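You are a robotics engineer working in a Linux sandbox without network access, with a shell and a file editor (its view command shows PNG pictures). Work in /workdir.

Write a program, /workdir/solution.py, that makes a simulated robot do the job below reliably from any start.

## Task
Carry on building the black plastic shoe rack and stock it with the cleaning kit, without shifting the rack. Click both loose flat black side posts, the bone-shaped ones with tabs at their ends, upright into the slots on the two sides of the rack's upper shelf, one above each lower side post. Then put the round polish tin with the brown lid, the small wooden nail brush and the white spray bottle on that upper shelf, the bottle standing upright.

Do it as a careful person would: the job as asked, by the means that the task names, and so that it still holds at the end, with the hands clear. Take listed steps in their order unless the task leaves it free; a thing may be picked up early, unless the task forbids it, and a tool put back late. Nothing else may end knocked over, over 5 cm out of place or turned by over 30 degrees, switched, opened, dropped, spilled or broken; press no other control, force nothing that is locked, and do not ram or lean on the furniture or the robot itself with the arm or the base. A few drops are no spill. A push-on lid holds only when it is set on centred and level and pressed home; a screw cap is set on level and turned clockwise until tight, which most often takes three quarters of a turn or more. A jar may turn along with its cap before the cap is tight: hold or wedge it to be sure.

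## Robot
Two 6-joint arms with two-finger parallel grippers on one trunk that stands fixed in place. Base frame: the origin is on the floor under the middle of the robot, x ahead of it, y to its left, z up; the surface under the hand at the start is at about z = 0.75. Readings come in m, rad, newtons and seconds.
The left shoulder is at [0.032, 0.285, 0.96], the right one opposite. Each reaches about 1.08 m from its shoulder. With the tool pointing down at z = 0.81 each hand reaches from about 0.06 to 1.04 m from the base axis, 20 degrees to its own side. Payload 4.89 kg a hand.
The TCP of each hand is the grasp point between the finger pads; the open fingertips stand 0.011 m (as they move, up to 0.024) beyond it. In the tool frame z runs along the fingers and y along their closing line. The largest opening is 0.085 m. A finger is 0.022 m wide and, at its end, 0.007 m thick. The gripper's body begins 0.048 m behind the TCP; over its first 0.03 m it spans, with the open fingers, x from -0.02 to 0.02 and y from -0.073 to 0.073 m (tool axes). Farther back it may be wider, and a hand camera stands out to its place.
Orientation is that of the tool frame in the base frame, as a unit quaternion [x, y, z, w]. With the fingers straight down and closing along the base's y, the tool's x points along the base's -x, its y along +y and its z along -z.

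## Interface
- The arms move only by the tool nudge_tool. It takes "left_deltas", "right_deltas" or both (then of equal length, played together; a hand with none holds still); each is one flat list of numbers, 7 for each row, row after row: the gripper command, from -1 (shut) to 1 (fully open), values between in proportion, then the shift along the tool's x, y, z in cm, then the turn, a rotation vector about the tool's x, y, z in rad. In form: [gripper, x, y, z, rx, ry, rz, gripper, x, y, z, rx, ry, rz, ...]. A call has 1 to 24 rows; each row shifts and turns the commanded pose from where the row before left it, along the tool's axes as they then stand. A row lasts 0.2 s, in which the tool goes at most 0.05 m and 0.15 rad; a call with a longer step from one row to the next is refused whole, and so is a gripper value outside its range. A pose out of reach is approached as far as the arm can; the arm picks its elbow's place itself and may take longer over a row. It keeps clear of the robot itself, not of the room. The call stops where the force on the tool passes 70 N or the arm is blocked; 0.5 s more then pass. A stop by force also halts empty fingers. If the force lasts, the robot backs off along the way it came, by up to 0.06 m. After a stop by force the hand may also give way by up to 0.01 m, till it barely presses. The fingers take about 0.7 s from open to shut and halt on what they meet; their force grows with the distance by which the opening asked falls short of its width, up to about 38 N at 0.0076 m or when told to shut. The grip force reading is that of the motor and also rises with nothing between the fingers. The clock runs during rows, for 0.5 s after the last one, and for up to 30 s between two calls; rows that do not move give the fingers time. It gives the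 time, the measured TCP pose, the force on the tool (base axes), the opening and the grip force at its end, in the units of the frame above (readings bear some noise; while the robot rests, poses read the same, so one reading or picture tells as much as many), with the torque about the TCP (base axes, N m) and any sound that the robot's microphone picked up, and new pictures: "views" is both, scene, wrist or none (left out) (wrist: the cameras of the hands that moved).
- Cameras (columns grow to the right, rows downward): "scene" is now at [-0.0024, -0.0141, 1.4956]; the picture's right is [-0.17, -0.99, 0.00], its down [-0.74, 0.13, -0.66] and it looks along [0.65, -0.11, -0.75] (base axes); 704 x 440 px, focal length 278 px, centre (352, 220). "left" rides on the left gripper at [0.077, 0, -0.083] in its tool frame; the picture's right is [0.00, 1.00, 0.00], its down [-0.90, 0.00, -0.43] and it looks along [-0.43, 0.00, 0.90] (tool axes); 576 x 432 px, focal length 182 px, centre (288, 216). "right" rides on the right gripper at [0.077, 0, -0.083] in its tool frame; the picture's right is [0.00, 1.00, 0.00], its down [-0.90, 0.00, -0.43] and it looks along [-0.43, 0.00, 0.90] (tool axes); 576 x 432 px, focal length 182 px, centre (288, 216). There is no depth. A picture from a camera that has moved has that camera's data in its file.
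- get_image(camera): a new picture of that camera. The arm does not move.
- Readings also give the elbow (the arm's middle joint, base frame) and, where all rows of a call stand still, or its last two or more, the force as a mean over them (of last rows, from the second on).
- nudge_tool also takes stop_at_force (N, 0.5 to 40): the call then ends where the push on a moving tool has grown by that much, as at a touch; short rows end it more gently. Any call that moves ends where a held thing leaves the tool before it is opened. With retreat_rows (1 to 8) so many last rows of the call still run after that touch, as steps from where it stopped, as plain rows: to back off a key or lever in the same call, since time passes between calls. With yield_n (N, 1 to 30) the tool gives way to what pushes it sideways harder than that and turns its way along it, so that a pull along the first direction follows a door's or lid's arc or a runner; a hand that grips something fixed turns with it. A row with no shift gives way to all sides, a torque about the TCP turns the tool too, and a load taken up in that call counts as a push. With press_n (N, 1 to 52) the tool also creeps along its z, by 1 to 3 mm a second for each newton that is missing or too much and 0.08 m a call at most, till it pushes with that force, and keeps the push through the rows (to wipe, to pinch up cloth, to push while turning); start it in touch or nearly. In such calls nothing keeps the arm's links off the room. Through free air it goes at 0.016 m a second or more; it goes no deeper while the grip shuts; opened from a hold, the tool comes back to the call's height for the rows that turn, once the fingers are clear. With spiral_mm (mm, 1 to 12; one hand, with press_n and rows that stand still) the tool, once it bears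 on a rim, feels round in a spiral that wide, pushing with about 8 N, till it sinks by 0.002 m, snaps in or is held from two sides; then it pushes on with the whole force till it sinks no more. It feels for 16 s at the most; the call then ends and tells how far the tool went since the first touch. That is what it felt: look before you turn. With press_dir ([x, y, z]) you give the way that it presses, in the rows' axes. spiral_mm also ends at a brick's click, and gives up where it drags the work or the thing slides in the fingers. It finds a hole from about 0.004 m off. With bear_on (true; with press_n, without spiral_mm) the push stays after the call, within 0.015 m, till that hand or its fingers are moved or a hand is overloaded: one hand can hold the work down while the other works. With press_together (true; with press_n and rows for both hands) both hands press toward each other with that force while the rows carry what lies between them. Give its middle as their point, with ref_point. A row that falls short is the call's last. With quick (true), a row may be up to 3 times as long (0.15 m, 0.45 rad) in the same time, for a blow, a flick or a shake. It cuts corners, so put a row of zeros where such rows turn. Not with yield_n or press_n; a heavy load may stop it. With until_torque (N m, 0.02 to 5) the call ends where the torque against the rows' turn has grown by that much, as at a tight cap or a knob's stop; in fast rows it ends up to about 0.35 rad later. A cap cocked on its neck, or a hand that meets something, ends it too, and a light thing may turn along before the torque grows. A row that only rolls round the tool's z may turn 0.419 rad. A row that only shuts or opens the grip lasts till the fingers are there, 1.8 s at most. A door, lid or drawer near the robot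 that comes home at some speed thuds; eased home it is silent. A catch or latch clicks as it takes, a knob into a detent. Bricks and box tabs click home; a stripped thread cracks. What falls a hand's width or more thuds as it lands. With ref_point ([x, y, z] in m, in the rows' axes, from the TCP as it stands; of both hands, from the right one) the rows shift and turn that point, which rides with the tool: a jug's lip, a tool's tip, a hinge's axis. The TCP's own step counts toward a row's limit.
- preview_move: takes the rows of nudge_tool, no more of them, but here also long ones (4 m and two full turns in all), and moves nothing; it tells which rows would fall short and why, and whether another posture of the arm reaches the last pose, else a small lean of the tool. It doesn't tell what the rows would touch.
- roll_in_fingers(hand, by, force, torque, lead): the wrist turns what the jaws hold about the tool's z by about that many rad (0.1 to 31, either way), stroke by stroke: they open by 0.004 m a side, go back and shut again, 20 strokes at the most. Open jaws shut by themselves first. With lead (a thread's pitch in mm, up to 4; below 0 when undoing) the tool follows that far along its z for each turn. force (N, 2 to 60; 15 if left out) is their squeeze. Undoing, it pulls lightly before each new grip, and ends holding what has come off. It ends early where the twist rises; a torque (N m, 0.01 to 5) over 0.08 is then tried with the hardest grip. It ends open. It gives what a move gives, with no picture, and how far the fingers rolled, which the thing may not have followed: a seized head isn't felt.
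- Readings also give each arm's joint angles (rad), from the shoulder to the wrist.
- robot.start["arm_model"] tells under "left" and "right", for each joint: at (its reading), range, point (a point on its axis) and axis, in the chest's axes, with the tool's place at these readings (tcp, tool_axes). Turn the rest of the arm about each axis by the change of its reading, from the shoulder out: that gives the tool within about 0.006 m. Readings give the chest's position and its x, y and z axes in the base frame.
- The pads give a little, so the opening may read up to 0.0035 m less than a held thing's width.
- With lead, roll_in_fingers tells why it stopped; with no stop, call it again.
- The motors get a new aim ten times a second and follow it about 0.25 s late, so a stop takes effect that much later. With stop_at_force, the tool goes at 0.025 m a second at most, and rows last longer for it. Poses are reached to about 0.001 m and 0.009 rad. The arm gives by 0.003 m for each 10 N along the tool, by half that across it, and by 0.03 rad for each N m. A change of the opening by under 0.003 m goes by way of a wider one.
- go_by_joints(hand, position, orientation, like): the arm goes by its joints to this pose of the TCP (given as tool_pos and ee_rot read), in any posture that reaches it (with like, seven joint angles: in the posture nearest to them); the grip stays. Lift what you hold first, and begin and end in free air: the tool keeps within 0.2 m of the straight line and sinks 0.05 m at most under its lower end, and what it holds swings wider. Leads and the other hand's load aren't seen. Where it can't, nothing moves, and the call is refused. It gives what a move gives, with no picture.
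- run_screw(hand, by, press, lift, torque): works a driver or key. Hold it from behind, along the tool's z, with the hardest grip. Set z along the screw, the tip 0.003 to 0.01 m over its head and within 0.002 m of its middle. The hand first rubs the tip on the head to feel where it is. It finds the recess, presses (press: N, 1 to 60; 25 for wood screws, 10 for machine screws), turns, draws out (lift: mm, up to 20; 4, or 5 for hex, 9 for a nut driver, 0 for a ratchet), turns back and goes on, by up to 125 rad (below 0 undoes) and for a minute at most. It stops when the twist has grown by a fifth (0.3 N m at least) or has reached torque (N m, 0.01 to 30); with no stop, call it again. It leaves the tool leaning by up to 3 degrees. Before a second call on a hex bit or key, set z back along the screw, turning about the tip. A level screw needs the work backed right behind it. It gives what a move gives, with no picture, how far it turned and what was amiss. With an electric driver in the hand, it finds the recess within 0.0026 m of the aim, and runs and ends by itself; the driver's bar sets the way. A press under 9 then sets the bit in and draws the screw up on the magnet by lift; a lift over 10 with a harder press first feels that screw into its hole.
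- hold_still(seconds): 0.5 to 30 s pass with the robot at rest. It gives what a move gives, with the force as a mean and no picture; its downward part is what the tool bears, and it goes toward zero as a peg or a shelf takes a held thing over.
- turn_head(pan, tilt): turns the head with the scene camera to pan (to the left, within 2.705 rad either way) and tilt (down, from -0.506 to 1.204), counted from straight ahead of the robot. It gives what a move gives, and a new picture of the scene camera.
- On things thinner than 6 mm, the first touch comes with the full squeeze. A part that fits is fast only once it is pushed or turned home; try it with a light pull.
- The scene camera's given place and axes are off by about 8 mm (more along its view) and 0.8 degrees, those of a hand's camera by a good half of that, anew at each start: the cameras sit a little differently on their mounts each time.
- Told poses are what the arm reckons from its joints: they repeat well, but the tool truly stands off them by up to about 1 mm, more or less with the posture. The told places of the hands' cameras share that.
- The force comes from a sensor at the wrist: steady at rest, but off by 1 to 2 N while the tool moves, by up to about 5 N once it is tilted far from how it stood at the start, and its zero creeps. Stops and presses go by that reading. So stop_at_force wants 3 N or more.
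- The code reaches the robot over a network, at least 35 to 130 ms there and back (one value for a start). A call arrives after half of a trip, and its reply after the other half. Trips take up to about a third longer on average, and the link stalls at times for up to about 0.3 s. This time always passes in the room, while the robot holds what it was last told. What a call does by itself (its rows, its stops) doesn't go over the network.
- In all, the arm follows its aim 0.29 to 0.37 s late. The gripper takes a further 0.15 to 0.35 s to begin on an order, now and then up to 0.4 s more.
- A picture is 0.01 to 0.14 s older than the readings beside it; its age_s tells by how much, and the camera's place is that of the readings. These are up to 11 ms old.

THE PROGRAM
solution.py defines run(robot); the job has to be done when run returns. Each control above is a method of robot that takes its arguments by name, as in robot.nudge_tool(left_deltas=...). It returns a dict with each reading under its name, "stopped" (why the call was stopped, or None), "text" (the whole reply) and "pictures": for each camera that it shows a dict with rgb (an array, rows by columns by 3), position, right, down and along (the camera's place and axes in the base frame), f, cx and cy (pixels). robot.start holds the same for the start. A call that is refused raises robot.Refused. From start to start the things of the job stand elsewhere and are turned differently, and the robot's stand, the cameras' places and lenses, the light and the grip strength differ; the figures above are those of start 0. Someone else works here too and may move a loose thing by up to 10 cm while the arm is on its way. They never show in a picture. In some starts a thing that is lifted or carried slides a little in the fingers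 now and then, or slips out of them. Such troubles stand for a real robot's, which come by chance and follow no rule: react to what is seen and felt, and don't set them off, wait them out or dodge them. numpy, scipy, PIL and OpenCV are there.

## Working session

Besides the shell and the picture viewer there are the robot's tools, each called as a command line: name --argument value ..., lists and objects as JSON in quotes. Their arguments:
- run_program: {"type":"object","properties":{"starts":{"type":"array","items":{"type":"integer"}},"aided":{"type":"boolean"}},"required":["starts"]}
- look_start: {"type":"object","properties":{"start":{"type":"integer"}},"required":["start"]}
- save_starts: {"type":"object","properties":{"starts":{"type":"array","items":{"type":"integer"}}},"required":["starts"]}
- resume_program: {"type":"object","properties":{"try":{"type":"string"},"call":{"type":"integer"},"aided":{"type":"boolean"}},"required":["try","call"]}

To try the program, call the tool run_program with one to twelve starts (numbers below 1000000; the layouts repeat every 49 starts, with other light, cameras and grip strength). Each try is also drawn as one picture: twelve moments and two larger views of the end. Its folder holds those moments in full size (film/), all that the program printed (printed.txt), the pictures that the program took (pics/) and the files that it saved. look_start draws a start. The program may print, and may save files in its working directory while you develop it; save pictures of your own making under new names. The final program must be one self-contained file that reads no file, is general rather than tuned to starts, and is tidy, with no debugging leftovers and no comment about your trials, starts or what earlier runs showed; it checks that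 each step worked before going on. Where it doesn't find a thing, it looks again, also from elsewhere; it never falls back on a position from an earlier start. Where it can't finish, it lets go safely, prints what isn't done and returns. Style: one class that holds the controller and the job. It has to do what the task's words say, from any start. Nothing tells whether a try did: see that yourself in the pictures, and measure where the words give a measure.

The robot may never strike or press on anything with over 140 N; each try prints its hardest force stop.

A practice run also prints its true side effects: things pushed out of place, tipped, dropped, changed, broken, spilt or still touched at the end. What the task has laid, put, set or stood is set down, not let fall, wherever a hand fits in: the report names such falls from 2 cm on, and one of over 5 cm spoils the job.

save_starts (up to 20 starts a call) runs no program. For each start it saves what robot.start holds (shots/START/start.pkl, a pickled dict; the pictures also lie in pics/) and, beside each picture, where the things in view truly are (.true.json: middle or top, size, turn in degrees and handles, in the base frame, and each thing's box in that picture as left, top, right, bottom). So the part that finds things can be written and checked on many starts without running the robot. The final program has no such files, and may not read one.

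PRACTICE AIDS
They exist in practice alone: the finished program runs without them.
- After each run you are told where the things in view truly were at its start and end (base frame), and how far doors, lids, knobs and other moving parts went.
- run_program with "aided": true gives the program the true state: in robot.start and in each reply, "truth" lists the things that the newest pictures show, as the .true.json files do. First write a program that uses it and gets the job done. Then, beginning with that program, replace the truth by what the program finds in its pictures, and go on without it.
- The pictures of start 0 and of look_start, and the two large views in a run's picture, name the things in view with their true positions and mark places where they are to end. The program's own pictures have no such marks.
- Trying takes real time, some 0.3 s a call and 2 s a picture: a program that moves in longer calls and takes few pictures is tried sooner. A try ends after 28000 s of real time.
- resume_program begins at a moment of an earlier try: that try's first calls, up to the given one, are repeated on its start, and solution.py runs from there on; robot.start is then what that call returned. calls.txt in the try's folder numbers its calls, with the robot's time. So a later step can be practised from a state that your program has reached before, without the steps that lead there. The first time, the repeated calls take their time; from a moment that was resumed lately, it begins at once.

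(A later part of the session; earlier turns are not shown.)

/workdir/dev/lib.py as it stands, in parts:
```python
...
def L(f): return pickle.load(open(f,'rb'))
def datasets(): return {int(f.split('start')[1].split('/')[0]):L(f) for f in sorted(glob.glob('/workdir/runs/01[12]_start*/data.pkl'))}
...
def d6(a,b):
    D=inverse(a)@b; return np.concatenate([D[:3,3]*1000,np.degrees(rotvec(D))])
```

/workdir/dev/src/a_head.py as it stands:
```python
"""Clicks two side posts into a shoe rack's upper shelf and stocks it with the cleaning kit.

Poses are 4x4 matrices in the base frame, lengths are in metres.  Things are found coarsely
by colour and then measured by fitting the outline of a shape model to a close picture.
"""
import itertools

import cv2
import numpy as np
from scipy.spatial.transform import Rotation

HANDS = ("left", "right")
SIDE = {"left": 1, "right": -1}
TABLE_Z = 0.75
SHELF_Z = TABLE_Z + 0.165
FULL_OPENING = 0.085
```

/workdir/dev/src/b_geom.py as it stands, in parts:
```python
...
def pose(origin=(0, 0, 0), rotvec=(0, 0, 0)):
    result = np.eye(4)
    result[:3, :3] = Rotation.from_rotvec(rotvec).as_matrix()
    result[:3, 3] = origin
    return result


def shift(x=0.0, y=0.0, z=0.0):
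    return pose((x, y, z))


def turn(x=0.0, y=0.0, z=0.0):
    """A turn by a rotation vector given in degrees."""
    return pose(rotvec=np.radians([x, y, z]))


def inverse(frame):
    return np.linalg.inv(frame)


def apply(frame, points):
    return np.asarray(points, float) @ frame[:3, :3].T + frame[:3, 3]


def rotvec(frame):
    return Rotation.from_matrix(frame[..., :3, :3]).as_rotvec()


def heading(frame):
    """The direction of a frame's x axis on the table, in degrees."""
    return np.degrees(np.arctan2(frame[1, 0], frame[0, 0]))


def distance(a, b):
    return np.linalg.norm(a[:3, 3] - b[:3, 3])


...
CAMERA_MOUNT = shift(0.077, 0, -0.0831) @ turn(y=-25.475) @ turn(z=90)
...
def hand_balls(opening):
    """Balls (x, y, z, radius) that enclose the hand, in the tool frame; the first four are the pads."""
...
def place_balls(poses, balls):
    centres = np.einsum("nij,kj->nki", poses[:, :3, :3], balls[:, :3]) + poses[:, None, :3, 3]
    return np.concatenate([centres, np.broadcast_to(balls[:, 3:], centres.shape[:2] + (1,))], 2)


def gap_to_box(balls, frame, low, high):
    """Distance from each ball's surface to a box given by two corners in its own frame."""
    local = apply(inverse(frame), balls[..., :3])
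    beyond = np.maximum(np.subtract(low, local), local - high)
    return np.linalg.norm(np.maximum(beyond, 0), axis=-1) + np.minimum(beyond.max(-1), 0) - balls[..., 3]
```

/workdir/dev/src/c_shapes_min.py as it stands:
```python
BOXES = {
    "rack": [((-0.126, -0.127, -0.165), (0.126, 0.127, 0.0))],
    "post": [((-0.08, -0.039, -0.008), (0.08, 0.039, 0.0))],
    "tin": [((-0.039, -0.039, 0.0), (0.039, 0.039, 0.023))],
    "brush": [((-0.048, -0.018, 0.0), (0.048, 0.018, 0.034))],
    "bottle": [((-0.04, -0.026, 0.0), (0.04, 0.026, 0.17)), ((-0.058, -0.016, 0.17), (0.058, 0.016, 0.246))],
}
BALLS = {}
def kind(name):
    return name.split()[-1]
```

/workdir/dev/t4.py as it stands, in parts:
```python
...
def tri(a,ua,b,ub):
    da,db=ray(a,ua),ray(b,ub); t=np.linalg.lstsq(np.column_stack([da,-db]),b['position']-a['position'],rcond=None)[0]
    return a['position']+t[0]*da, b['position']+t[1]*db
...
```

View /workdir/dev/v.png

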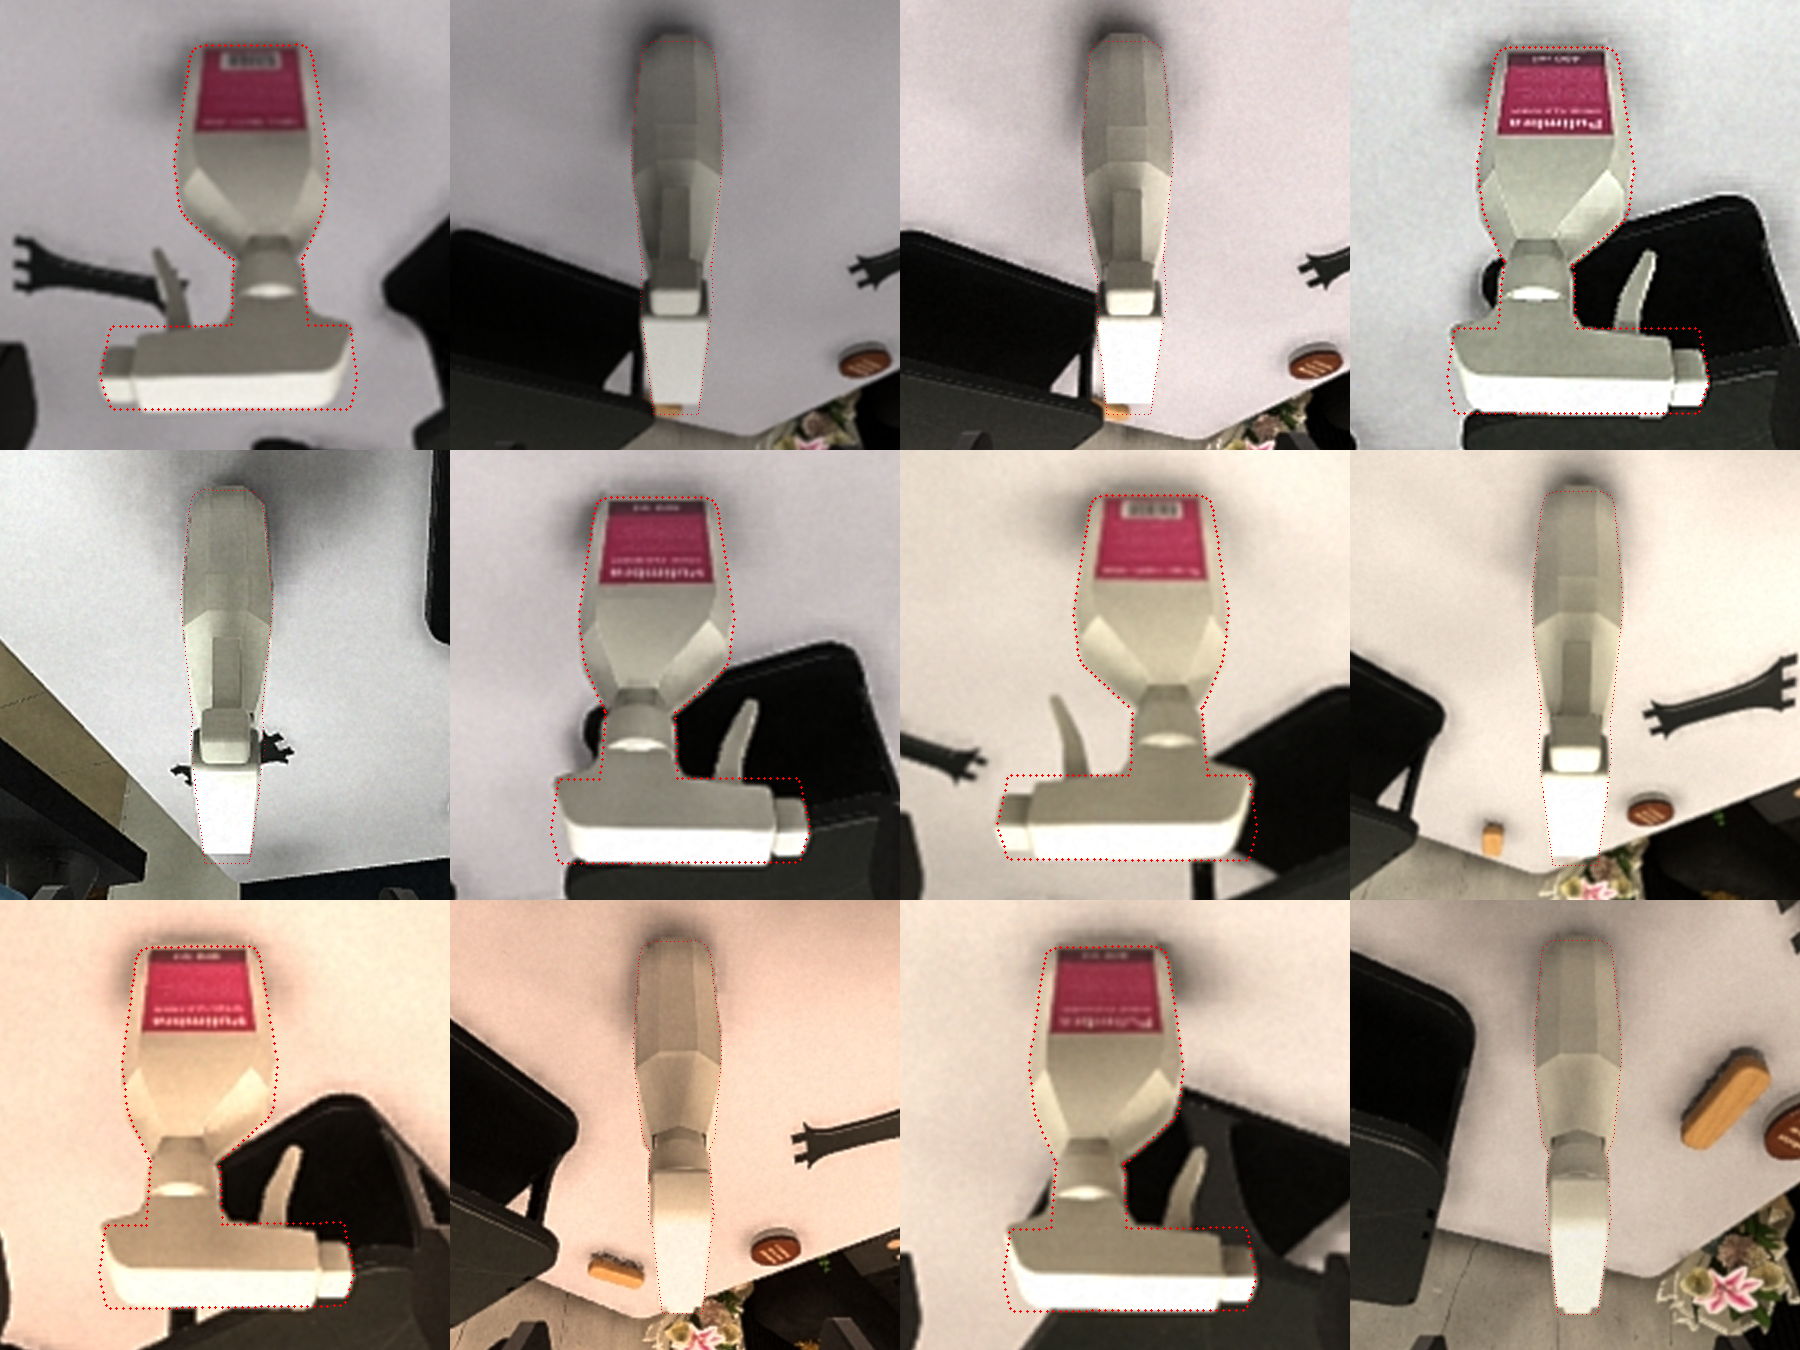

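```bash
cd /workdir/dev; rm src/c_shapes_min.py; cat > src/c_shapes.py <<'E'

# ---------------------------------------------------------------- shapes
# A shape is a list of convex parts, each given by its corners.  The numbers here are millimetres.

def block(xs, ys, zs):
    return np.array(list(itertools.product(xs, ys, zs))) / 1000


def rounded(half_x, half_y, radius, zs, middle=0.0, steps=5):
    """The corners of a rectangle with round corners at some heights."""
    return np.vstack([block((middle + x, middle - x), (y, -y), zs)
                      for a in np.linspace(0, np.pi / 2, steps)
                      for x, y in [(half_x - radius * (1 - np.cos(a)), half_y - radius * (1 - np.sin(a)))]])


def disc(radius, zs, middle=0.0, steps=7):
    return np.unique(rounded(radius, radius, radius, zs, middle, steps).round(6), axis=0)


def ball_grid(xs, ys, zs, radius):
    return np.column_stack([block(xs, ys, zs), np.full(len(xs) * len(ys) * len(zs), radius / 1000)])


# A post's origin lies in the plane of its tabs, with x toward the end that has two of them.
POST_WAIST = [(-65.4, 38.2), (-64, 38.4), (-60, 32.9), (-54, 27.2), (-47, 22.7), (-40, 19.9), (-30, 17.4),
              (-10, 15.7), (15, 15.6), (40, 16.3), (48, 18.2), (54, 20.9), (60, 26.2), (63.5, 33.2), (65.4, 33.2)]
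POST = ([np.vstack([block([x], (-half, half), (0.9, 4.0)) for x, half in pair])
         for pair in zip(POST_WAIST, POST_WAIST[1:])]
        + [block((-78.6, -64), (y - 5.7, y + 5.7), (-1.6, 1.6)) for y in (-30.9, 0, 30.9)]
        + [block((64, 79.6), (y - 5.65, y + 5.65), (-1.6, 1.6)) for y in (-15.45, 15.45)])
POST_SHOULDER, TAB_LENGTH = 0.0654, 0.0142

# The rack's origin is the middle of its upper shelf; the slots of one side have their own origin.
RACK = [rounded(130, 125, 31, zs, middle=-1) for zs in ((-1.6, -16.2), (-148.7, -163.3))]
SLOTS = [block((x - 6.3, x + 6.3), (-2.55, 2.55), [0]) for x in (-15.45, 15.45)]
SLOT_PLACE = {hand: shift(-0.0546, 0.1197 * SIDE[hand], -0.0005) for hand in HANDS}

# The other things have their origin in the middle of their foot; the bottle's nozzle points along -x.
LID = [disc(37.5, (14, 22))]
BRUSH_BACK = [np.vstack([rounded(46.7, 17.2, 11, (16, 31.7), steps=4), rounded(44, 14.5, 11, [34.4], steps=4)])]
LABEL = [block((-29.6, 29.6), [-25.3], (14, 105.4))]
BOTTLE = [np.vstack([rounded(39.8, 25, 9, (4, 121), steps=3), disc(20, [164.5], 7.6, 4)]),
          disc(16, (164.5, 220), 7.6, 4),
          np.vstack([block((-46, 40), (-12, 12), [220]), block((-46, 32), (-12, 12), [244])]),
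          block((-57, -45), (-9, 9), (223, 240))]

# Edges of the open gripper as its camera sees them, in the tool frame; the other finger mirrors them.
FINGER_EDGES = np.array([
    [7.0, -52.3, 8.5, 6.6, -52.1, 15.0], [7.9, -50.8, 12.7, 4.0, -46.0, 17.7],
    [6.0, -43.7, 13.8, -8.0, -43.6, 13.7], [-13.0, -43.75, 9.6, -12.5, -43.55, -21.9],
    [3.8, -58.65, -18.3, 4.7, -57.9, -7.5], [2.05, -74.3, -29.9, 4.4, -65.7, -29.3],
    [10.85, -72.6, -61.25, 10.2, -76.15, -38.5], [7.83, -15.7, -46.55, 7.8, -8.8, -46.53],
    [7.85, -7.8, -46.7, 7.83, -1.3, -48.4]]).reshape(-1, 2, 3) / 1000

# For each kind: its shape, its hue (none if it is black), the height of its origin above what it
# rests on, and the headings at which it is looked for.
Look = collections.namedtuple("Look", "shape hue rest headings")
LOOKS = {
    "rack": Look(RACK, None, SHELF_Z - TABLE_Z, range(-32, 33, 8)),
    "post": Look(POST, None, 0.0026, range(0, 360, 10)),
    "tin": Look(LID, 27, 0.0, [0]),
    "brush": Look(BRUSH_BACK, 54, 0.0, range(0, 180, 15)),
    "bottle": Look(LABEL, -19, 0.0, range(0, 360, 15)),
}

# Boxes that a standing thing fills, and balls that enclose it when it is carried.
BOXES = {
    "rack": [block((-131, 129), (-126, 126), (-165, 0))],
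    "post": [block((-80, 80), (-39, 39), (-3, 5))],
    "tin": [block((-39, 39), (-27, 27), (0, 23)), block((-27, 27), (-39, 39), (0, 23))],
    "brush": [block((-48, 48), (-18, 18), (0, 34))],
    "bottle": [block((-40, 40), (-26, 26), (0, 170)), block((-58, 58), (-16, 16), (170, 246))],
}
BALLS = {
    "post": np.vstack([ball_grid((-70, 70), (-28, 0, 28), [0], 12), ball_grid((-40, 0, 40), [0], [0], 20)]),
    "tin": np.vstack([ball_grid((-19, 19), (-19, 19), [12], 14), ball_grid((-26, 26), [0], [12], 14),
                      ball_grid([0], (-26, 26), [12], 14)]),
    "brush": ball_grid((-31, -10, 10, 31), [0], [17], 20),
    "bottle": np.vstack([ball_grid((-15, 15), [0], (26, 65, 105, 140), 29), ball_grid((-42, 0, 42), [0], (190, 230), 18)]),
}


def kind(name):
    return name.split()[-1]

E
python3 - <<'E'
s=open('/workdir/dev/src/a_head.py').read()
s=s.replace("import itertools","import collections\nimport itertools")
open('/workdir/dev/src/a_head.py','w').write(s)
s=open('/workdir/dev/src/b_geom.py').read()
s=s.replace('''def gap_to_box(balls, frame, low, high):
    """Distance from each ball's surface to a box given by two corners in its own frame."""
    local = apply(inverse(frame), balls[..., :3])
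    beyond = np.maximum(np.subtract(low, local), local - high)''','''def gap_to_box(balls, frame, corners):
    """Distance from each ball's surface to a box given by its corners in its own frame."""
    local = apply(inverse(frame), balls[..., :3])
    beyond = np.maximum(corners[0] - local, local - corners[-1])''')
open('/workdir/dev/src/b_geom.py','w').write(s)
E
cat > src/d_vision.py <<'E'

# ---------------------------------------------------------------- pictures

def make_view(picture, error=np.eye(4)):
    """A picture with its camera's pose, corrected by how the camera truly sits on its mount."""
    told = np.eye(4)
    told[:3] = np.column_stack([picture[k] for k in ("right", "down", "along", "position")])
    told = pose(told[:3, 3], rotvec(told))
    rgb = np.asarray(picture["rgb"], np.float32)
    some = rgb[::4, ::4].reshape(-1, 3)
    bright = some[np.argsort(some.sum(1))[int(0.8 * len(some)):int(0.95 * len(some))]]
    rgb = rgb * 220 / np.maximum(bright.mean(0), 1)
    return dict(rgb=rgb, grey=rgb.mean(2), camera=told @ error, tool=told @ inverse(CAMERA_MOUNT),
                focal=picture["f"], centre=np.array([picture["cx"], picture["cy"]]) - 0.5,
                hidden=np.zeros(rgb.shape[:2], np.uint8))


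def tint(view, hue):
    """An image that is dark where the picture has a hue; for no hue, where it is dark."""
    if hue is None:
        return view["grey"]
    red, green, blue = np.moveaxis(view["rgb"], 2, 0)
    off = np.degrees(np.arctan2(green - blue, red - green)) - hue
    return 220 - 1.4 * np.hypot(green - blue, red - green) * np.exp(-(off / 20) ** 2)


def project(view, points):
    local = apply(inverse(view["camera"]), points)
    return view["centre"] + view["focal"] * local[..., :2] / np.maximum(local[..., 2:], 0.005)


def rays(view, pixels):
    flat = (np.asarray(pixels, float) - view["centre"]) / view["focal"]
    ahead = np.concatenate([flat, np.ones_like(flat[..., :1])], -1) @ view["camera"][:3, :3].T
    return ahead / np.linalg.norm(ahead, axis=-1, keepdims=True)


def sample(image, pixels, outside=0):
    pixels = np.asarray(pixels, np.float32)
    return cv2.remap(image, pixels[..., 0], pixels[..., 1], cv2.INTER_LINEAR,
                     borderMode=cv2.BORDER_CONSTANT, borderValue=(outside,) * 3)


def in_sight(view, pixels):
    return sample(view["hidden"], np.atleast_3d(pixels).reshape(len(pixels), -1, 2), 255).reshape(pixels.shape[:-1]) < 128


def hide_balls(view, balls):
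    """Marks the parts of the picture that some balls cover."""
    rows, columns = view["hidden"].shape
    centres = balls[:, :3] - view["camera"][:3, 3]
    tangents = np.sum(centres ** 2, 1) - balls[:, 3] ** 2
    ahead = rays(view, np.stack(np.meshgrid(np.arange(1.5, columns, 4), np.arange(1.5, rows, 4)), -1))
    covered = (ahead @ centres[tangents > 0].T > np.sqrt(tangents[tangents > 0])).any(2)
    view["hidden"] |= cv2.resize(np.uint8(255 * covered), (columns, rows), interpolation=cv2.INTER_NEAREST)


def cover(view, frame, parts):
    """A mask of the pixels that a shape covers."""
    mask = np.zeros_like(view["hidden"])
    for part in parts:
        hull = cv2.convexHull(np.int32(16 * np.clip(project(view, apply(frame, part)), -5000, 5000)))
        cv2.fillConvexPoly(mask, hull, 255, cv2.LINE_8, 4)
    return mask


def edge_points(view, frame, edges, spacing=2.0):
    """Points along some edges of a model, with the picture direction that points out of it."""
    ends = project(view, apply(frame, edges))
    run = ends[:, 1] - ends[:, 0]
    length = np.linalg.norm(run, axis=1) + 1e-9
    counts = np.clip(np.round(length / spacing + 0.2), 0, 80).astype(int)
    which = np.repeat(np.arange(len(edges)), counts)
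    share = ((np.arange(len(which)) - np.repeat(np.cumsum(counts) - counts, counts) + 0.5) / counts[which])[:, None]
    points = edges[which, 0] * (1 - share) + edges[which, 1] * share
    return points, (run[:, ::-1] * [1, -1] / length[:, None])[which]


def outline(view, frame, shape):
    """Points on the silhouette of a shape, or on an array of edges, and their outward directions."""
    if not isinstance(shape, list):
        return edge_points(view, frame, shape)
    edges, hulls = [], []
    for part in shape:
        pixels = project(view, apply(frame, part))
        order = cv2.convexHull(pixels.astype(np.float32), clockwise=False, returnPoints=False)[:, 0]
        edges.append(np.stack([part[order], part[np.roll(order, -1)]], 1))
        hulls.append(pixels[order])
    points, normals = edge_points(view, frame, np.concatenate(edges))
    probes = project(view, apply(frame, points)) + 0.6 * normals
    free = np.ones(len(points), bool)
    for hull in hulls:
        outward = (np.roll(hull, -1, 0) - hull)[:, ::-1] * [1, -1]
        free &= (probes @ outward.T - np.sum(hull * outward, 1) > 0).any(1)
    return points[free], normals[free]


def rise_across(image, pixels, normals, signed, gap):
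    """How much brighter an image is just outside some points than just inside."""
    rise = sample(image, pixels + gap * normals) - sample(image, pixels - gap * normals)
    return (rise if signed else np.abs(rise)).reshape(*pixels.shape[:-1], -1).mean(-1)


def scan(view, image, shape, frame, moves, signed=True, gap=1.5, strong=40):
    """Tries a shape at many poses near a frame; returns the one with the most edge along its outline."""
    points, normals = outline(view, frame, shape)
    if len(points) < 8:
        return frame, 0.0
    points, normals = points[::len(points) // 120 + 1], normals[::len(points) // 120 + 1]
    frames = frame @ moves
    pixels = project(view, np.einsum("nij,kj->nki", frames[:, :3, :3], points) + frames[:, None, :3, 3])
    rise = np.tanh(rise_across(image, pixels, normals, signed, gap) / strong)
    scores = np.mean(rise * in_sight(view, pixels), 1)
    return frames[scores.argmax()], float(scores.max())


def move_grid(xs=(0,), ys=(0,), zs=(0,)):
    moves = np.tile(np.eye(4), (len(xs) * len(ys) * len(zs), 1, 1))
    moves[:, :3, 3] = block(xs, ys, zs)
    return moves


def find_edges(image, pixels, normals, reach, signed):
    """For each point the offset of the best edge along its normal, and that edge's strength."""
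    steps = np.arange(-reach, reach + 0.1, 0.5)
    normals = normals[:, None]
    line = pixels[:, None] + steps[:, None] * normals
    rise = sum(rise_across(image, line + k * normals[..., ::-1] * [1, -1], normals, signed, 0.5)
               for k in (-0.7, 0, 0.7)) / 3
    peaks = (rise[:, 1:-1] >= rise[:, :-2]) & (rise[:, 1:-1] > rise[:, 2:])
    liking = peaks * np.sqrt(np.maximum(rise[:, 1:-1], 0)) * np.exp(-0.5 * (steps[1:-1] / reach) ** 2)
    at, rows = liking.argmax(1) + 1, np.arange(len(pixels))
    before, peak, after = (rise[rows, at + k] for k in (-1, 0, 1))
    offsets = steps[at] + 0.25 * (after - before) / np.maximum(2 * peak - before - after, 1e-3)
    return np.clip(offsets, -reach, reach), np.where(liking.max(1) > 0, peak, 0)


def fit(view, image, shape, frame, slack, reaches=(5, 3, 2, 2), signed=True, faint=5.0):
    """Moves a shape till its outline lies on the edges of an image.

    slack tells how far the pose may be off along and about the shape's own axes (mm, degrees).
    If signed, the thing is darker than its ground.  Returns the pose, the share of the outline
    in sight that was found, and the share that is in sight.
    """
    scale = np.concatenate([np.divide(slack[:3], 1000), np.radians(slack[3:]), [0.3]])
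    origin, amounts = frame, np.zeros(7)

    def moved(values):
        return origin @ pose(values[:3] * scale[:3], values[3:6] * scale[3:6])

    def misfit(values):
        return np.sum(project(view, apply(moved(values), points)) * normals, 1) + values[6] * scale[6] - targets

    for reach in reaches:
        points, normals = outline(view, frame, shape)
        pixels = project(view, apply(frame, points))
        seen = in_sight(view, pixels) if len(points) else []
        if np.sum(seen) < 8:
            return origin, 0.0, 0.0
        points, normals, pixels = points[seen], normals[seen], pixels[seen]
        offsets, strength = find_edges(image, pixels, normals, reach, signed)
        found = np.clip(strength / faint - 0.5, 0, 1)
        targets = np.sum(pixels * normals, 1) + offsets
        for spread in (reach, reach / 2, reach / 4):
            errors = misfit(amounts)
            slopes = np.column_stack([(misfit(amounts + 0.01 * e) - errors) / 0.01 for e in np.eye(7)])
            weights = found / (1 + (errors / spread) ** 2) ** 2 / max(spread, 0.5) ** 2
            amounts = amounts - np.linalg.solve((slopes.T * weights) @ slopes + np.eye(7),
                                                (slopes.T * weights) @ errors + amounts)
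        frame = moved(amounts)
    return frame, float(np.mean(found * (np.abs(misfit(amounts)) < 1.0))), float(np.mean(seen))


def mount_error(view):
    """How a hand's camera truly sits, from where it sees the open fingers; and how well they match."""
    edges = np.concatenate([FINGER_EDGES, (FINGER_EDGES * [1, -1, 1])[:, ::-1]])
    edges = apply(inverse(CAMERA_MOUNT), edges)
    across = np.arange(-10, 10.1, 1)
    frame, _ = scan(view, view["grey"], edges, view["camera"], move_grid(across, across, np.arange(-18, 19, 1.5)), gap=3)
    frame, found, _ = fit(view, view["grey"], edges, frame, (3, 3, 3, 0.3, 0.3, 0.3), (6, 4, 3, 2, 2), faint=8)
    return inverse(frame) @ view["camera"], found
E
cat > t8.py <<'E'
from lib import *
import time
D=datasets(); C=L('cal2.pkl')['err']
for key in ('home_%s','%s_post0','%s_post1','%s_post3','%s_rack0','start'):
    R=[];t=time.time()
    for s,d in D.items():
        for h in HANDS:
            if key=='start':
                p=L('/workdir/shots/%d/start.pkl'%s)['pictures'][h]
            elif key%h not in d: continue
            else: p=d[key%h]
            e,f=mount_error(make_view(p)); E=inverse(C[s,h])@e
            R.append([*d6(np.eye(4),E),f,np.linalg.norm(apply(E,[0,0,.17])-[0,0,.17])*1000,np.linalg.norm(apply(E,[0,0,.6])-[0,0,.6])*1000])
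    R=np.array(R); print(key,len(R),round((time.time()-t)/len(R),2)); print('  rms',np.sqrt((R**2).mean(0)),'max',np.abs(R).max(0)[-2:],'minf',R[:,6].min())
E
python3 t8.py
```

```text
home_%s 24 0.21
  rms [0.59  0.612 0.666 0.113 0.272 0.545 0.866 1.023 2.749] max [ 3.379 10.448] minf 0.5937390327453613
%s_post0 23 0.21
  rms [0.443 0.317 0.207 0.096 0.169 0.282 0.981 0.393 1.631] max [0.666 3.005] minf 0.9739694595336914
%s_post1 24 0.21
  rms [0.441 0.31  0.2   0.095 0.162 0.278 0.981 0.377 1.566] max [0.69  2.909] minf 0.9586673378944397
%s_post3 24 0.2
  rms [0.444 0.456 0.34  0.179 0.166 0.283 0.773 0.479 2.045] max [1.402 4.956] minf 0.5909735560417175
%s_rack0 23 0.2
  rms [0.456 0.325 0.231 0.114 0.169 0.281 0.763 0.415 1.712] max [0.594 3.057] minf 0.6409204006195068
start 24 0.21
  rms [0.9   2.956 4.267 0.182 0.177 0.32  0.671 5.413 6.185] max [15.541 16.438] minf 0.34185507893562317
```

```bash
cd /workdir/dev; sed -i 's/(3, 3, 3, 0.3, 0.3, 0.3), (6, 4, 3, 2, 2)/(3, 3, 3, 0.8, 0.8, 0.8), (6, 4, 3, 2, 2)/' src/d_vision.py; python3 t8.py | sed -n 1,6p; cat >> src/d_vision.py <<'E'


def spot(view, image, look, level, centre, reach):
    """Poses at which a thing's plan stands out in a map of the picture, the likeliest first."""
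    corners = np.vstack(look.shape)
    size = np.hypot(corners[:, 0], corners[:, 1]).max()
    cell = max(0.003, size / 24)
    steps = np.arange(-reach - size, reach + size, cell)
    places = np.stack(np.meshgrid(centre[0] + steps, centre[1] + steps), -1)
    pixels = project(view, np.dstack([places, np.full(places.shape[:2], level + look.rest + look.shape[0][:, 2].mean())]))
    depth = np.clip(220 - sample(image, pixels), 0, 130) * in_sight(view, pixels)
    half = int(size / cell) + 5
    scores = []
    for yaw in look.headings:
        plan = np.zeros((2 * half + 1,) * 2, np.float32)
        for part in look.shape:
            hull = cv2.convexHull(np.int32(16 * (apply(turn(z=yaw), part)[:, :2] / cell + half)))
            cv2.fillConvexPoly(plan, hull, 1, cv2.LINE_8, 4)
        if look.shape is LABEL:
            plan = cv2.dilate(plan, np.ones((7, 7)))
        window = cv2.dilate(plan, cv2.getStructuringElement(cv2.MORPH_ELLIPSE, (9, 9)))
        plan = window * (plan - plan.sum() / window.sum())
        mean, square = (cv2.filter2D(depth ** power, -1, window / window.sum()) for power in (1, 2))
        scores.append(cv2.filter2D(depth, -1, plan) / np.sqrt(np.sum(plan ** 2) * window.sum())
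                      / np.sqrt(np.maximum(square - mean ** 2, 0) + 10 ** 2))
    best = np.max(scores, 0)
    peaks = np.argwhere((best == cv2.dilate(best, np.ones((half, half)))) & (best > 0.2))
    return [shift(*places[i, j], level + look.rest) @ turn(z=look.headings[np.argmax([s[i, j] for s in scores])])
            for i, j in sorted(peaks, key=lambda at: -best[tuple(at)])[:4]]


def settle(view, image, look, guess):
    """Fits a thing that rests on a level surface near a guess; returns what fit returns."""
    wide = 30 if look.shape is LABEL or look.shape is RACK else 6
    moves = move_grid(*[np.linspace(-wide, wide, 17)] * 2)
    turns = {id(POST): (-4, 0, 4, 176, 180, 184), id(LABEL): look.headings, id(RACK): range(-12, 13, 4)}
    guesses = [guess @ turn(z=yaw) for yaw in turns.get(id(look.shape), [0])]
    if look.shape is LABEL:
        middle = apply(guess, [0, -0.0253, 0])
        guesses = [shift(*middle) @ turn(z=heading(g)) @ shift(y=0.0253) for g in guesses]
        guesses = [g for g in guesses if apply(inverse(g), view["camera"][:3, 3])[1] < -0.06]
    if not guesses:
        return guess, 0.0, 0.0
    guess = max((scan(view, image, look.shape, g, moves) for g in guesses), key=lambda result: result[1])[0]
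    return fit(view, image, look.shape, guess, (8, 8, 0, 0, 0, 8), (4, 3, 2, 2))
E
cat > t9.py <<'E'
from lib import *
import time
D=datasets(); C=L('cal2.pkl')['err']
def truth(d,k):
    T=dict(d['things']); 
    for n,dz in (('left post',-0.85),('right post',-6.8)): T[n]=T[n]@turn(z=dz)@shift(z=-0.0049)
    T['bottle']=T['bottle']@shift(0.0017); T['rack']=T['rack']@turn(z=-0.34); return T
keys=sys.argv[2].split(','); K=sys.argv[1]
for s,d in D.items():
  for k in d:
    if not any(q in k for q in keys): continue
    h=d[k]['cam']; v=make_view(d[k],C[s,h]); hide_balls(v,place_balls(v['tool'][None],hand_balls(0.085)[:14])[0]); T=truth(d,k)
    look=LOOKS[K]; t=time.time(); img=tint(v,look.hue); out=[]
    if K!='rack': v['hidden']|=cover(v,T['rack'],BOXES['rack'])
    for g in spot(v,img,look,TABLE_Z,(0.7,-0.1),0.6):
        F,found,seen=settle(v,img,look,g)
        n=min((n for n in T if kind(n)==K),key=lambda n:distance(T[n],F)); e=d6(T[n],F); ok=np.hypot(*e[:2])<40
        yaw=e[5] if K in('post','rack') else (e[5]+90)%180-90
        out.append(f"[{e[0]:.1f} {e[1]:.1f} {yaw:.1f} f{found:.2f} s{seen:.2f}]" if ok else f"x({F[0,3]:.2f},{F[1,3]:.2f}) f{found:.2f} s{seen:.2f}")
    print(s,k,f'{time.time()-t:.1f}s',*out)
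E
python3 t9.py post home; python3 t9.py rack home
```

```text
home_%s 24 0.2
  rms [0.625 0.604 0.694 0.133 0.299 0.617 0.867 1.06  3.042] max [ 3.723 12.272] minf 0.6258040070533752
%s_post0 23 0.2
  rms [0.443 0.315 0.202 0.098 0.168 0.282 0.981 0.395 1.634] max [0.642 2.81 ] minf 0.9731672406196594
%s_post1 24 0.2
  rms [0.446 0.308 0.196 0.096 0.163 0.278 0.981 0.379 1.576] max [0.671 2.829] minf 0.9587121605873108
0 home_left 0.9s [0.6 0.3 0.4 f0.99 s1.00] [0.2 1.9 0.5 f0.79 s0.78] x(1.11,0.33) f0.37 s0.58 x(1.06,0.11) f0.58 s0.78
0 home_right 0.9s [-1.4 -0.7 -0.1 f1.00 s1.00] [2.0 -3.1 -0.4 f0.96 s0.61] x(0.83,-0.26) f0.61 s0.48 x(1.06,0.30) f0.58 s0.78
8 home_left 0.9s [1.0 0.3 -0.1 f1.00 s1.00] [-2.5 3.1 -0.6 f0.91 s1.00] x(1.01,0.13) f0.67 s0.82 x(1.02,0.07) f0.52 s1.00
8 home_right 0.9s [1.3 0.5 -0.5 f0.99 s1.00] [-1.5 0.6 -0.3 f1.00 s1.00] x(1.04,-0.15) f0.46 s0.41 x(0.53,-0.05) f0.46 s1.00
1 home_left 0.9s [-1.1 1.0 0.0 f0.99 s1.00] [-3.6 8.8 1.0 f0.84 s0.79] x(1.06,0.08) f0.49 s0.82 x(1.06,0.37) f0.60 s0.86
1 home_right 0.9s [-1.7 0.1 -0.2 f1.00 s1.00] x(0.52,0.05) f0.45 s1.00 [2.3 2.2 1.4 f0.77 s0.76] x(0.84,-0.22) f0.52 s0.58
11 home_left 0.9s [-1.9 -1.0 -0.4 f1.00 s1.00] [-9.8 2.3 -0.6 f0.98 s1.00] x(1.01,0.12) f0.51 s0.88 x(1.01,0.06) f0.58 s0.83
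11 home_right 0.9s [7.6 -5.5 -0.3 f1.00 s1.00] [-0.0 -1.6 -0.4 f1.00 s1.00] x(0.76,-0.22) f0.54 s0.58 x(0.88,-0.21) f0.57 s0.41
13 home_left 0.9s [-1.5 -0.5 0.2 f0.99 s1.00] [-3.9 3.1 0.6 f0.98 s0.70] x(1.11,0.02) f0.45 s0.96 x(1.17,-0.68) f0.29 s0.94
13 home_right 0.9s [-2.4 0.7 0.2 f0.99 s1.00] x(0.77,0.11) f0.53 s1.00 [-2.2 -4.5 -1.2 f1.00 s0.53] x(0.84,-0.27) f0.34 s0.61
15 home_left 0.9s [-0.8 -0.6 0.1 f1.00 s1.00] [-4.9 1.1 1.4 f0.62 s1.00] x(0.45,-0.11) f0.36 s1.00 x(1.06,0.06) f0.60 s0.83
15 home_right 0.9s [0.1 -1.8 -0.3 f1.00 s1.00] x(0.93,-0.21) f0.58 s0.48 x(0.81,-0.22) f0.47 s0.54 x(0.85,0.52) f0.56 s0.81
17 home_left 0.9s [-1.4 0.3 0.5 f1.00 s1.00] x(0.45,-0.24) f0.43 s1.00 x(1.06,0.01) f0.60 s0.94 x(0.91,-0.66) f0.61 s0.74
17 home_right 0.9s [-1.2 0.9 -0.0 f0.98 s1.00] [0.5 -2.4 -0.1 f0.99 s0.73] x(0.82,-0.27) f0.38 s0.53 x(1.06,0.29) f0.60 s0.89
21 home_left 1.0s [-1.3 -0.1 -0.1 f1.00 s1.00] [-3.2 7.0 0.2 f0.98 s0.62] x(1.11,0.41) f0.54 s1.00 x(0.54,0.15) f0.42 s1.00
21 home_right 0.9s [-3.6 1.3 0.1 f1.00 s1.00] x(1.15,-0.10) f0.45 s0.22 [-13.8 -7.8 88.3 f0.36 s0.57] x(0.86,-0.17) f0.37 s0.53
23 home_left 0.9s [-1.9 0.2 0.1 f1.00 s1.00] [-30.9 8.4 -6.5 f0.53 s0.85] x(1.06,0.39) f0.42 s0.89 x(0.46,0.57) f0.36 s1.00
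23 home_right 0.9s [-1.3 0.8 -0.2 f1.00 s1.00] x(1.11,-0.09) f0.36 s0.33 [1.0 -0.6 -0.6 f0.91 s0.64] x(0.81,-0.17) f0.39 s0.57
3 home_left 0.9s [-0.4 1.6 0.4 f1.00 s1.00] [10.4 6.5 -177.5 f0.67 s0.86] x(1.06,0.07) f0.61 s0.92 x(0.97,0.11) f0.59 s0.81
3 home_right 0.9s [0.7 0.6 0.0 f0.91 s0.89] [-0.6 1.1 0.0 f1.00 s1.00] x(0.92,-0.21) f0.58 s0.43 x(0.84,0.52) f0.67 s0.73
41 home_left 1.0s [-1.0 -0.2 0.2 f1.00 s1.00] x(0.68,-0.22) f0.53 s0.56 x(0.84,-0.55) f0.52 s1.00 x(1.14,-0.59) f0.42 s0.63
41 home_right 0.9s [-0.9 2.1 -0.0 f1.00 s1.00] x(0.70,-0.17) f0.53 s0.91 x(0.87,-0.21) f0.44 s0.51 x(1.11,-0.37) f0.59 s0.69
45 home_left 0.9s [-2.5 -1.3 -0.1 f1.00 s1.00] [3.6 2.7 179.8 f0.59 s0.88] x(0.41,-0.64) f0.43 s1.00 x(1.06,0.10) f0.49 s0.99
45 home_right 0.9s [0.0 1.7 0.3 f1.00 s1.00] [-2.0 0.6 -0.1 f0.97 s0.66] x(0.82,-0.21) f0.42 s0.55 x(1.07,0.36) f0.71 s0.70
0 home_left 0.2s [2.2 -2.2 0.1 f0.87 s1.00] x(0.21,0.05) f0.16 s0.80 x(0.75,0.01) f0.17 s0.93 x(0.67,0.61) f0.17 s1.00
0 home_right 0.2s [0.2 -2.6 0.0 f0.95 s0.77] x(0.21,-0.05) f0.18 s0.82 x(0.28,0.53) f0.30 s0.87 x(0.98,-0.49) f0.17 s0.89
8 home_left 0.2s [0.4 -5.4 -0.5 f0.87 s0.96] x(0.20,0.24) f0.23 s0.51 x(0.69,0.05) f0.20 s0.86 x(0.96,-0.87) f0.29 s0.71
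8 home_right 0.2s [0.1 -2.7 -0.4 f0.92 s1.00] x(0.19,-0.21) f0.24 s0.59 x(0.26,0.54) f0.18 s0.95 x(0.26,0.19) f0.17 s1.00
1 home_left 0.2s [-3.4 -1.3 -0.3 f0.88 s1.00] x(0.21,0.05) f0.14 s0.78 x(0.21,0.21) f0.22 s0.64 x(0.95,-0.71) f0.26 s0.81
1 home_right 0.2s [-0.4 -3.4 -0.4 f0.93 s1.00] x(0.21,-0.12) f0.15 s0.76 x(0.21,-0.22) f0.31 s0.65 x(0.33,0.27) f0.15 s1.00
11 home_left 0.2s x(0.78,-0.02) f0.28 s0.72 x(0.19,0.21) f0.15 s0.66 x(0.19,0.04) f0.12 s0.78 x(0.18,-0.17) f0.20 s0.80
11 home_right 0.2s [1.9 -6.1 -0.2 f0.90 s0.96] x(0.19,-0.03) f0.15 s0.79 x(0.16,-0.20) f0.31 s0.54 x(0.20,0.19) f0.22 s0.81
13 home_left 0.2s x(0.89,-0.20) f0.40 s0.87 x(0.26,0.24) f0.34 s0.90 x(0.25,0.06) f0.12 s1.00 x(0.68,0.64) f0.18 s0.89
13 home_right 0.2s [-4.4 -0.9 0.1 f0.96 s0.83] x(0.23,-0.23) f0.19 s0.88 x(0.92,0.41) f0.29 s0.80 x(0.32,0.52) f0.25 s0.89
15 home_left 0.2s [-1.8 -1.4 0.0 f0.90 s1.00] x(0.21,0.21) f0.23 s0.68 x(0.21,0.05) f0.19 s0.78 x(0.75,0.05) f0.26 s0.92
15 home_right 0.2s [3.4 -3.6 0.1 f0.92 s1.00] x(0.22,-0.06) f0.16 s0.82 x(0.96,0.47) f0.36 s0.88 x(0.98,-0.73) f0.23 s0.67
17 home_left 0.2s [-1.5 2.6 0.4 f0.87 s0.99] x(0.21,0.05) f0.19 s0.83 x(0.21,0.24) f0.28 s0.63 x(0.75,0.06) f0.16 s0.94
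17 home_right 0.2s [-0.7 -0.4 0.2 f0.94 s0.89] x(0.21,-0.03) f0.21 s0.81 x(0.21,-0.22) f0.36 s0.63 x(1.43,-0.56) f0.23 s0.89
21 home_left 0.2s [-4.1 0.2 -0.3 f0.89 s0.92] x(0.26,0.26) f0.46 s0.86 x(0.25,0.09) f0.13 s1.00 x(0.25,-0.17) f0.18 s0.98
21 home_right 0.2s [-5.6 0.4 0.2 f0.92 s1.00] x(0.80,-0.11) f0.23 s1.00 x(0.93,0.63) f0.35 s0.85 x(1.01,-0.67) f0.22 s0.75
23 home_left 0.2s [-3.5 0.5 -0.1 f0.88 s1.00] x(0.21,0.24) f0.31 s0.56 x(0.21,0.05) f0.16 s0.79 x(0.27,-0.83) f0.14 s0.78
23 home_right 0.2s [0.6 -0.5 -0.1 f0.95 s1.00] x(0.22,-0.07) f0.17 s0.81 x(0.28,0.55) f0.27 s0.87 x(0.99,-0.68) f0.20 s0.76
3 home_left 0.2s [-0.6 3.1 0.2 f0.86 s1.00] x(0.21,0.05) f0.19 s0.80 x(0.21,0.20) f0.23 s0.68 x(0.75,0.10) f0.16 s1.00
3 home_right 0.2s [1.5 0.9 -0.0 f0.92 s1.00] x(0.21,-0.08) f0.17 s0.78 x(0.26,-0.23) f0.16 s1.00 x(1.01,-0.43) f0.32 s0.70
41 home_left 0.2s [-2.0 -1.2 -0.2 f0.89 s0.94] x(0.26,0.25) f0.29 s0.87 x(0.79,0.07) f0.17 s1.00 x(0.68,0.59) f0.32 s1.00
41 home_right 0.2s [0.9 1.9 0.2 f0.80 s0.95] x(0.24,-0.22) f0.15 s0.89 x(0.87,0.51) f0.20 s0.58 x(0.26,-0.10) f0.23 s1.00
45 home_left 0.2s [-4.3 -3.2 -0.1 f0.87 s1.00] x(0.21,0.21) f0.22 s0.67 x(0.75,0.08) f0.21 s0.97 x(1.03,-0.86) f0.25 s0.74
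45 home_right 0.2s [1.6 4.0 0.4 f0.93 s1.00] x(0.23,-0.06) f0.13 s0.92 x(0.26,-0.21) f0.18 s0.97 x(0.27,0.60) f0.16 s0.92
```

```bash
cd /workdir/dev; python3 - <<'E'
s=open('src/d_vision.py').read()
s=s.replace('''    wide = 30 if look.shape is LABEL or look.shape is RACK else 6
    moves = move_grid(*[np.linspace(-wide, wide, 17)] * 2)''','''    wide = {id(LABEL): 36, id(RACK): 72}.get(id(look.shape), 8)
    moves = move_grid(*[np.linspace(-wide, wide, 25)] * 2)''')
open('src/d_vision.py','w').write(s)
E
cat > t9.py <<'E'
from lib import *
import time
D=datasets(); C=L('cal2.pkl')['err']
def truth(d,k):
    T=dict(d['things']); 
    for n,dz in (('left post',-0.85),('right post',-6.8)): T[n]=T[n]@turn(z=dz)@shift(z=-0.0049)
    T['bottle']=T['bottle']@shift(0.0017); T['rack']=T['rack']@turn(z=-0.34); return T
K=sys.argv[1]
for key in sys.argv[2].split(','):
 good=[];bad=[];miss=[]
 for s,d in D.items():
  if K=='brush' and s==17: continue
  for k in d:
    if not k.endswith(key): continue
    h=d[k]['cam']; v=make_view(d[k],C[s,h]); hide_balls(v,place_balls(v['tool'][None],hand_balls(0.085)[:14])[0]); T=truth(d,k)
    look=LOOKS[K]; t=time.time(); img=tint(v,look.hue); out=[]
    if K!='rack': v['hidden']|=cover(v,T['rack'],BOXES['rack'])
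    hit=False
    for g in spot(v,img,look,TABLE_Z,(0.7,-0.1),0.6):
        F,found,seen=settle(v,img,look,g)
        n=min((n for n in T if kind(n)==K),key=lambda n:distance(T[n],F)); e=d6(T[n],F); ok=np.hypot(*e[:2])<40
        yaw=e[5] if K in('post','rack') else 0 if K=='tin' else (e[5]+90)%180-90
        if ok and found>0.5: good.append((round(found,2),round(seen,2),round(np.hypot(*e[:2]),1),round(abs(yaw),1),s)); hit=True
        elif not ok: bad.append((round(found,2),round(seen,2),round(F[0,3],2),round(F[1,3],2),s))
    if not hit: miss.append(s)
 f=lambda l:[tuple(map(float,x)) for x in l]
 print(K,key,'n',len(good),'miss',miss,'\n  lowest',f(sorted(good)[:3]),'\n  worst',f(sorted(good,key=lambda g:-g[2])[:3]),'yaw',f(sorted(good,key=lambda g:-g[3])[:2]),'\n  false',f(sorted(bad)[::-1][:4]))
E
python3 t9.py rack home_left,home_right; python3 t9.py tin home_left,tin;  python3 t9.py brush home_left,brush,rack0; python3 t9.py bottle home_left,home_right,bottle
```

```text
rack home_left n 10 miss [11, 13] 
  lowest [(0.86, 1.0, 3.1, 0.1, 0.0), (0.86, 1.0, 3.2, 0.1, 3.0), (0.87, 0.96, 5.4, 0.5, 8.0)] 
  worst [(0.87, 0.96, 5.4, 0.5, 8.0), (0.87, 1.0, 5.4, 0.1, 45.0), (0.89, 0.92, 4.1, 0.3, 21.0)] yaw [(0.87, 0.96, 5.4, 0.5, 8.0), (0.88, 1.0, 3.6, 0.3, 1.0)] 
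  false [(0.41, 1.0, 0.79, -0.04, 8.0), (0.38, 0.87, 0.89, -0.2, 13.0), (0.35, 0.89, 0.26, 0.24, 21.0), (0.34, 0.9, 0.26, 0.24, 13.0)]
rack home_right n 12 miss [] 
  lowest [(0.8, 0.95, 2.1, 0.2, 41.0), (0.9, 0.96, 6.4, 0.1, 11.0), (0.92, 1.0, 1.8, 0.0, 3.0)] 
  worst [(0.9, 0.96, 6.4, 0.1, 11.0), (0.92, 1.0, 5.6, 0.2, 21.0), (0.92, 1.0, 5.0, 0.1, 15.0)] yaw [(0.92, 1.0, 2.7, 0.4, 8.0), (0.93, 1.0, 3.4, 0.4, 1.0)] 
  false [(0.41, 0.5, 0.16, -0.24, 11.0), (0.41, 0.47, 0.16, -0.24, 8.0), (0.4, 0.71, 0.16, 0.24, 8.0), (0.4, 0.65, 0.85, 0.63, 21.0)]
tin home_left n 12 miss [] 
  lowest [(0.98, 1.0, 2.8, 0.0, 45.0), (1.0, 1.0, 0.5, 0.0, 17.0), (1.0, 1.0, 0.9, 0.0, 0.0)] 
  worst [(1.0, 1.0, 3.3, 0.0, 8.0), (1.0, 1.0, 3.2, 0.0, 11.0), (0.98, 1.0, 2.8, 0.0, 45.0)] yaw [(1.0, 1.0, 0.9, 0.0, 0.0), (1.0, 1.0, 3.3, 0.0, 8.0)] 
  false [(0.74, 0.92, 0.94, 0.16, 23.0), (0.53, 1.0, 0.96, 0.12, 0.0), (0.51, 1.0, 0.97, 0.09, 0.0), (0.48, 1.0, 0.92, 0.24, 1.0)]
tin tin n 12 miss [] 
  lowest [(0.99, 1.0, 0.2, 0.0, 17.0), (0.99, 1.0, 0.7, 0.0, 8.0), (0.99, 1.0, 1.1, 0.0, 23.0)] 
  worst [(0.99, 1.0, 1.1, 0.0, 23.0), (1.0, 1.0, 1.0, 0.0, 21.0), (1.0, 1.0, 0.7, 0.0, 0.0)] yaw [(1.0, 1.0, 0.7, 0.0, 0.0), (0.99, 1.0, 0.7, 0.0, 8.0)] 
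  false [(0.2, 1.0, 0.69, 0.18, 45.0), (0.2, 0.92, 0.67, 0.45, 11.0), (0.19, 1.0, 0.72, 0.21, 13.0), (0.19, 1.0, 0.66, 0.18, 45.0)]
brush home_left n 10 miss [41] 
  lowest [(1.0, 0.76, 2.7, 2.3, 23.0), (1.0, 0.83, 4.3, 0.9, 1.0), (1.0, 1.0, 1.2, 1.8, 3.0)] 
  worst [(1.0, 1.0, 7.6, 1.2, 11.0), (1.0, 1.0, 4.3, 0.2, 8.0), (1.0, 0.83, 4.3, 0.9, 1.0)] yaw [(1.0, 0.76, 2.7, 2.3, 23.0), (1.0, 1.0, 1.2, 1.8, 3.0)] 
  false [(0.61, 1.0, 0.55, 0.54, 13.0), (0.6, 1.0, 0.69, 0.47, 8.0), (0.59, 1.0, 0.75, 0.52, 21.0), (0.53, 1.0, 0.72, 0.53, 23.0)]
brush brush n 10 miss [] 
  lowest [(0.69, 1.0, 0.5, 1.1, 3.0), (0.98, 1.0, 0.9, 0.5, 15.0), (0.98, 1.0, 1.0, 0.1, 8.0)] 
  worst [(0.99, 1.0, 1.3, 0.5, 21.0), (1.0, 1.0, 1.1, 0.3, 41.0), (0.98, 1.0, 1.0, 0.1, 8.0)] yaw [(0.69, 1.0, 0.5, 1.1, 3.0), (1.0, 1.0, 1.0, 0.9, 11.0)] 
  false [(0.46, 0.79, 0.79, 0.46, 11.0), (0.45, 1.0, 0.91, 0.45, 13.0), (0.43, 1.0, 0.92, 0.54, 21.0), (0.39, 1.0, 0.78, 0.41, 13.0)]
brush rack0 n 11 miss [0, 8, 1, 13, 15, 21, 23, 3, 41, 45] 
  lowest [(0.6, 0.86, 20.0, 0.5, 45.0), (0.69, 0.32, 11.3, 24.5, 11.0), (0.94, 0.97, 2.9, 0.1, 21.0)] 
  worst [(0.6, 0.86, 20.0, 0.5, 45.0), (0.69, 0.32, 11.3, 24.5, 11.0), (1.0, 1.0, 4.3, 0.9, 11.0)] yaw [(0.69, 0.32, 11.3, 24.5, 11.0), (1.0, 1.0, 4.3, 0.9, 11.0)] 
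  false [(0.8, 0.57, 0.92, 0.44, 13.0), (0.7, 0.74, 0.87, 0.49, 3.0), (0.7, 0.68, 0.92, 0.54, 21.0), (0.57, 1.0, 0.63, 0.39, 11.0)]
bottle home_left n 32 miss [0] 
  lowest [(0.61, 1.0, 31.7, 12.5, 3.0), (0.66, 1.0, 8.2, 1.9, 23.0), (0.69, 0.84, 2.6, 0.5, 8.0)] 
  worst [(0.61, 1.0, 31.7, 12.5, 3.0), (0.96, 0.68, 14.8, 0.7, 13.0), (1.0, 0.68, 14.6, 8.6, 13.0)] yaw [(0.61, 1.0, 31.7, 12.5, 3.0), (0.76, 0.71, 7.1, 11.2, 41.0)] 
  false [(0.59, 1.0, 0.95, 0.5, 15.0), (0.57, 1.0, 0.9, 0.49, 8.0), (0.57, 1.0, 0.9, 0.49, 8.0), (0.56, 1.0, 0.94, 0.54, 23.0)]
bottle home_right n 21 miss [8] 
  lowest [(0.6, 0.76, 16.3, 13.3, 11.0), (0.76, 1.0, 0.8, 0.8, 0.0), (0.76, 1.0, 1.0, 1.0, 0.0)] 
  worst [(0.6, 0.76, 16.3, 13.3, 11.0), (0.84, 0.54, 14.2, 0.3, 11.0), (0.95, 1.0, 7.8, 3.6, 13.0)] yaw [(0.6, 0.76, 16.3, 13.3, 11.0), (0.82, 0.8, 6.8, 7.8, 21.0)] 
  false [(0.57, 0.97, 0.47, 0.18, 21.0), (0.53, 1.0, 0.47, 0.18, 21.0), (0.45, 1.0, 0.98, 0.5, 41.0), (0.43, 0.92, 0.94, 0.54, 17.0)]
bottle bottle n 50 miss [17] 
  lowest [(0.8, 1.0, 1.8, 1.0, 23.0), (0.81, 1.0, 1.8, 0.9, 23.0), (0.93, 1.0, 1.2, 1.2, 11.0)] 
  worst [(0.95, 1.0, 2.5, 0.9, 23.0), (0.95, 1.0, 2.5, 0.9, 23.0), (0.94, 1.0, 2.2, 0.8, 11.0)] yaw [(0.93, 1.0, 1.2, 1.2, 11.0), (0.93, 1.0, 1.2, 1.2, 11.0)] 
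  false [(0.46, 0.96, 0.96, 0.56, 17.0), (0.44, 1.0, 0.96, 0.56, 17.0), (0.41, 0.4, 0.91, 0.55, 11.0), (0.38, 1.0, 0.94, 0.53, 21.0)]
```

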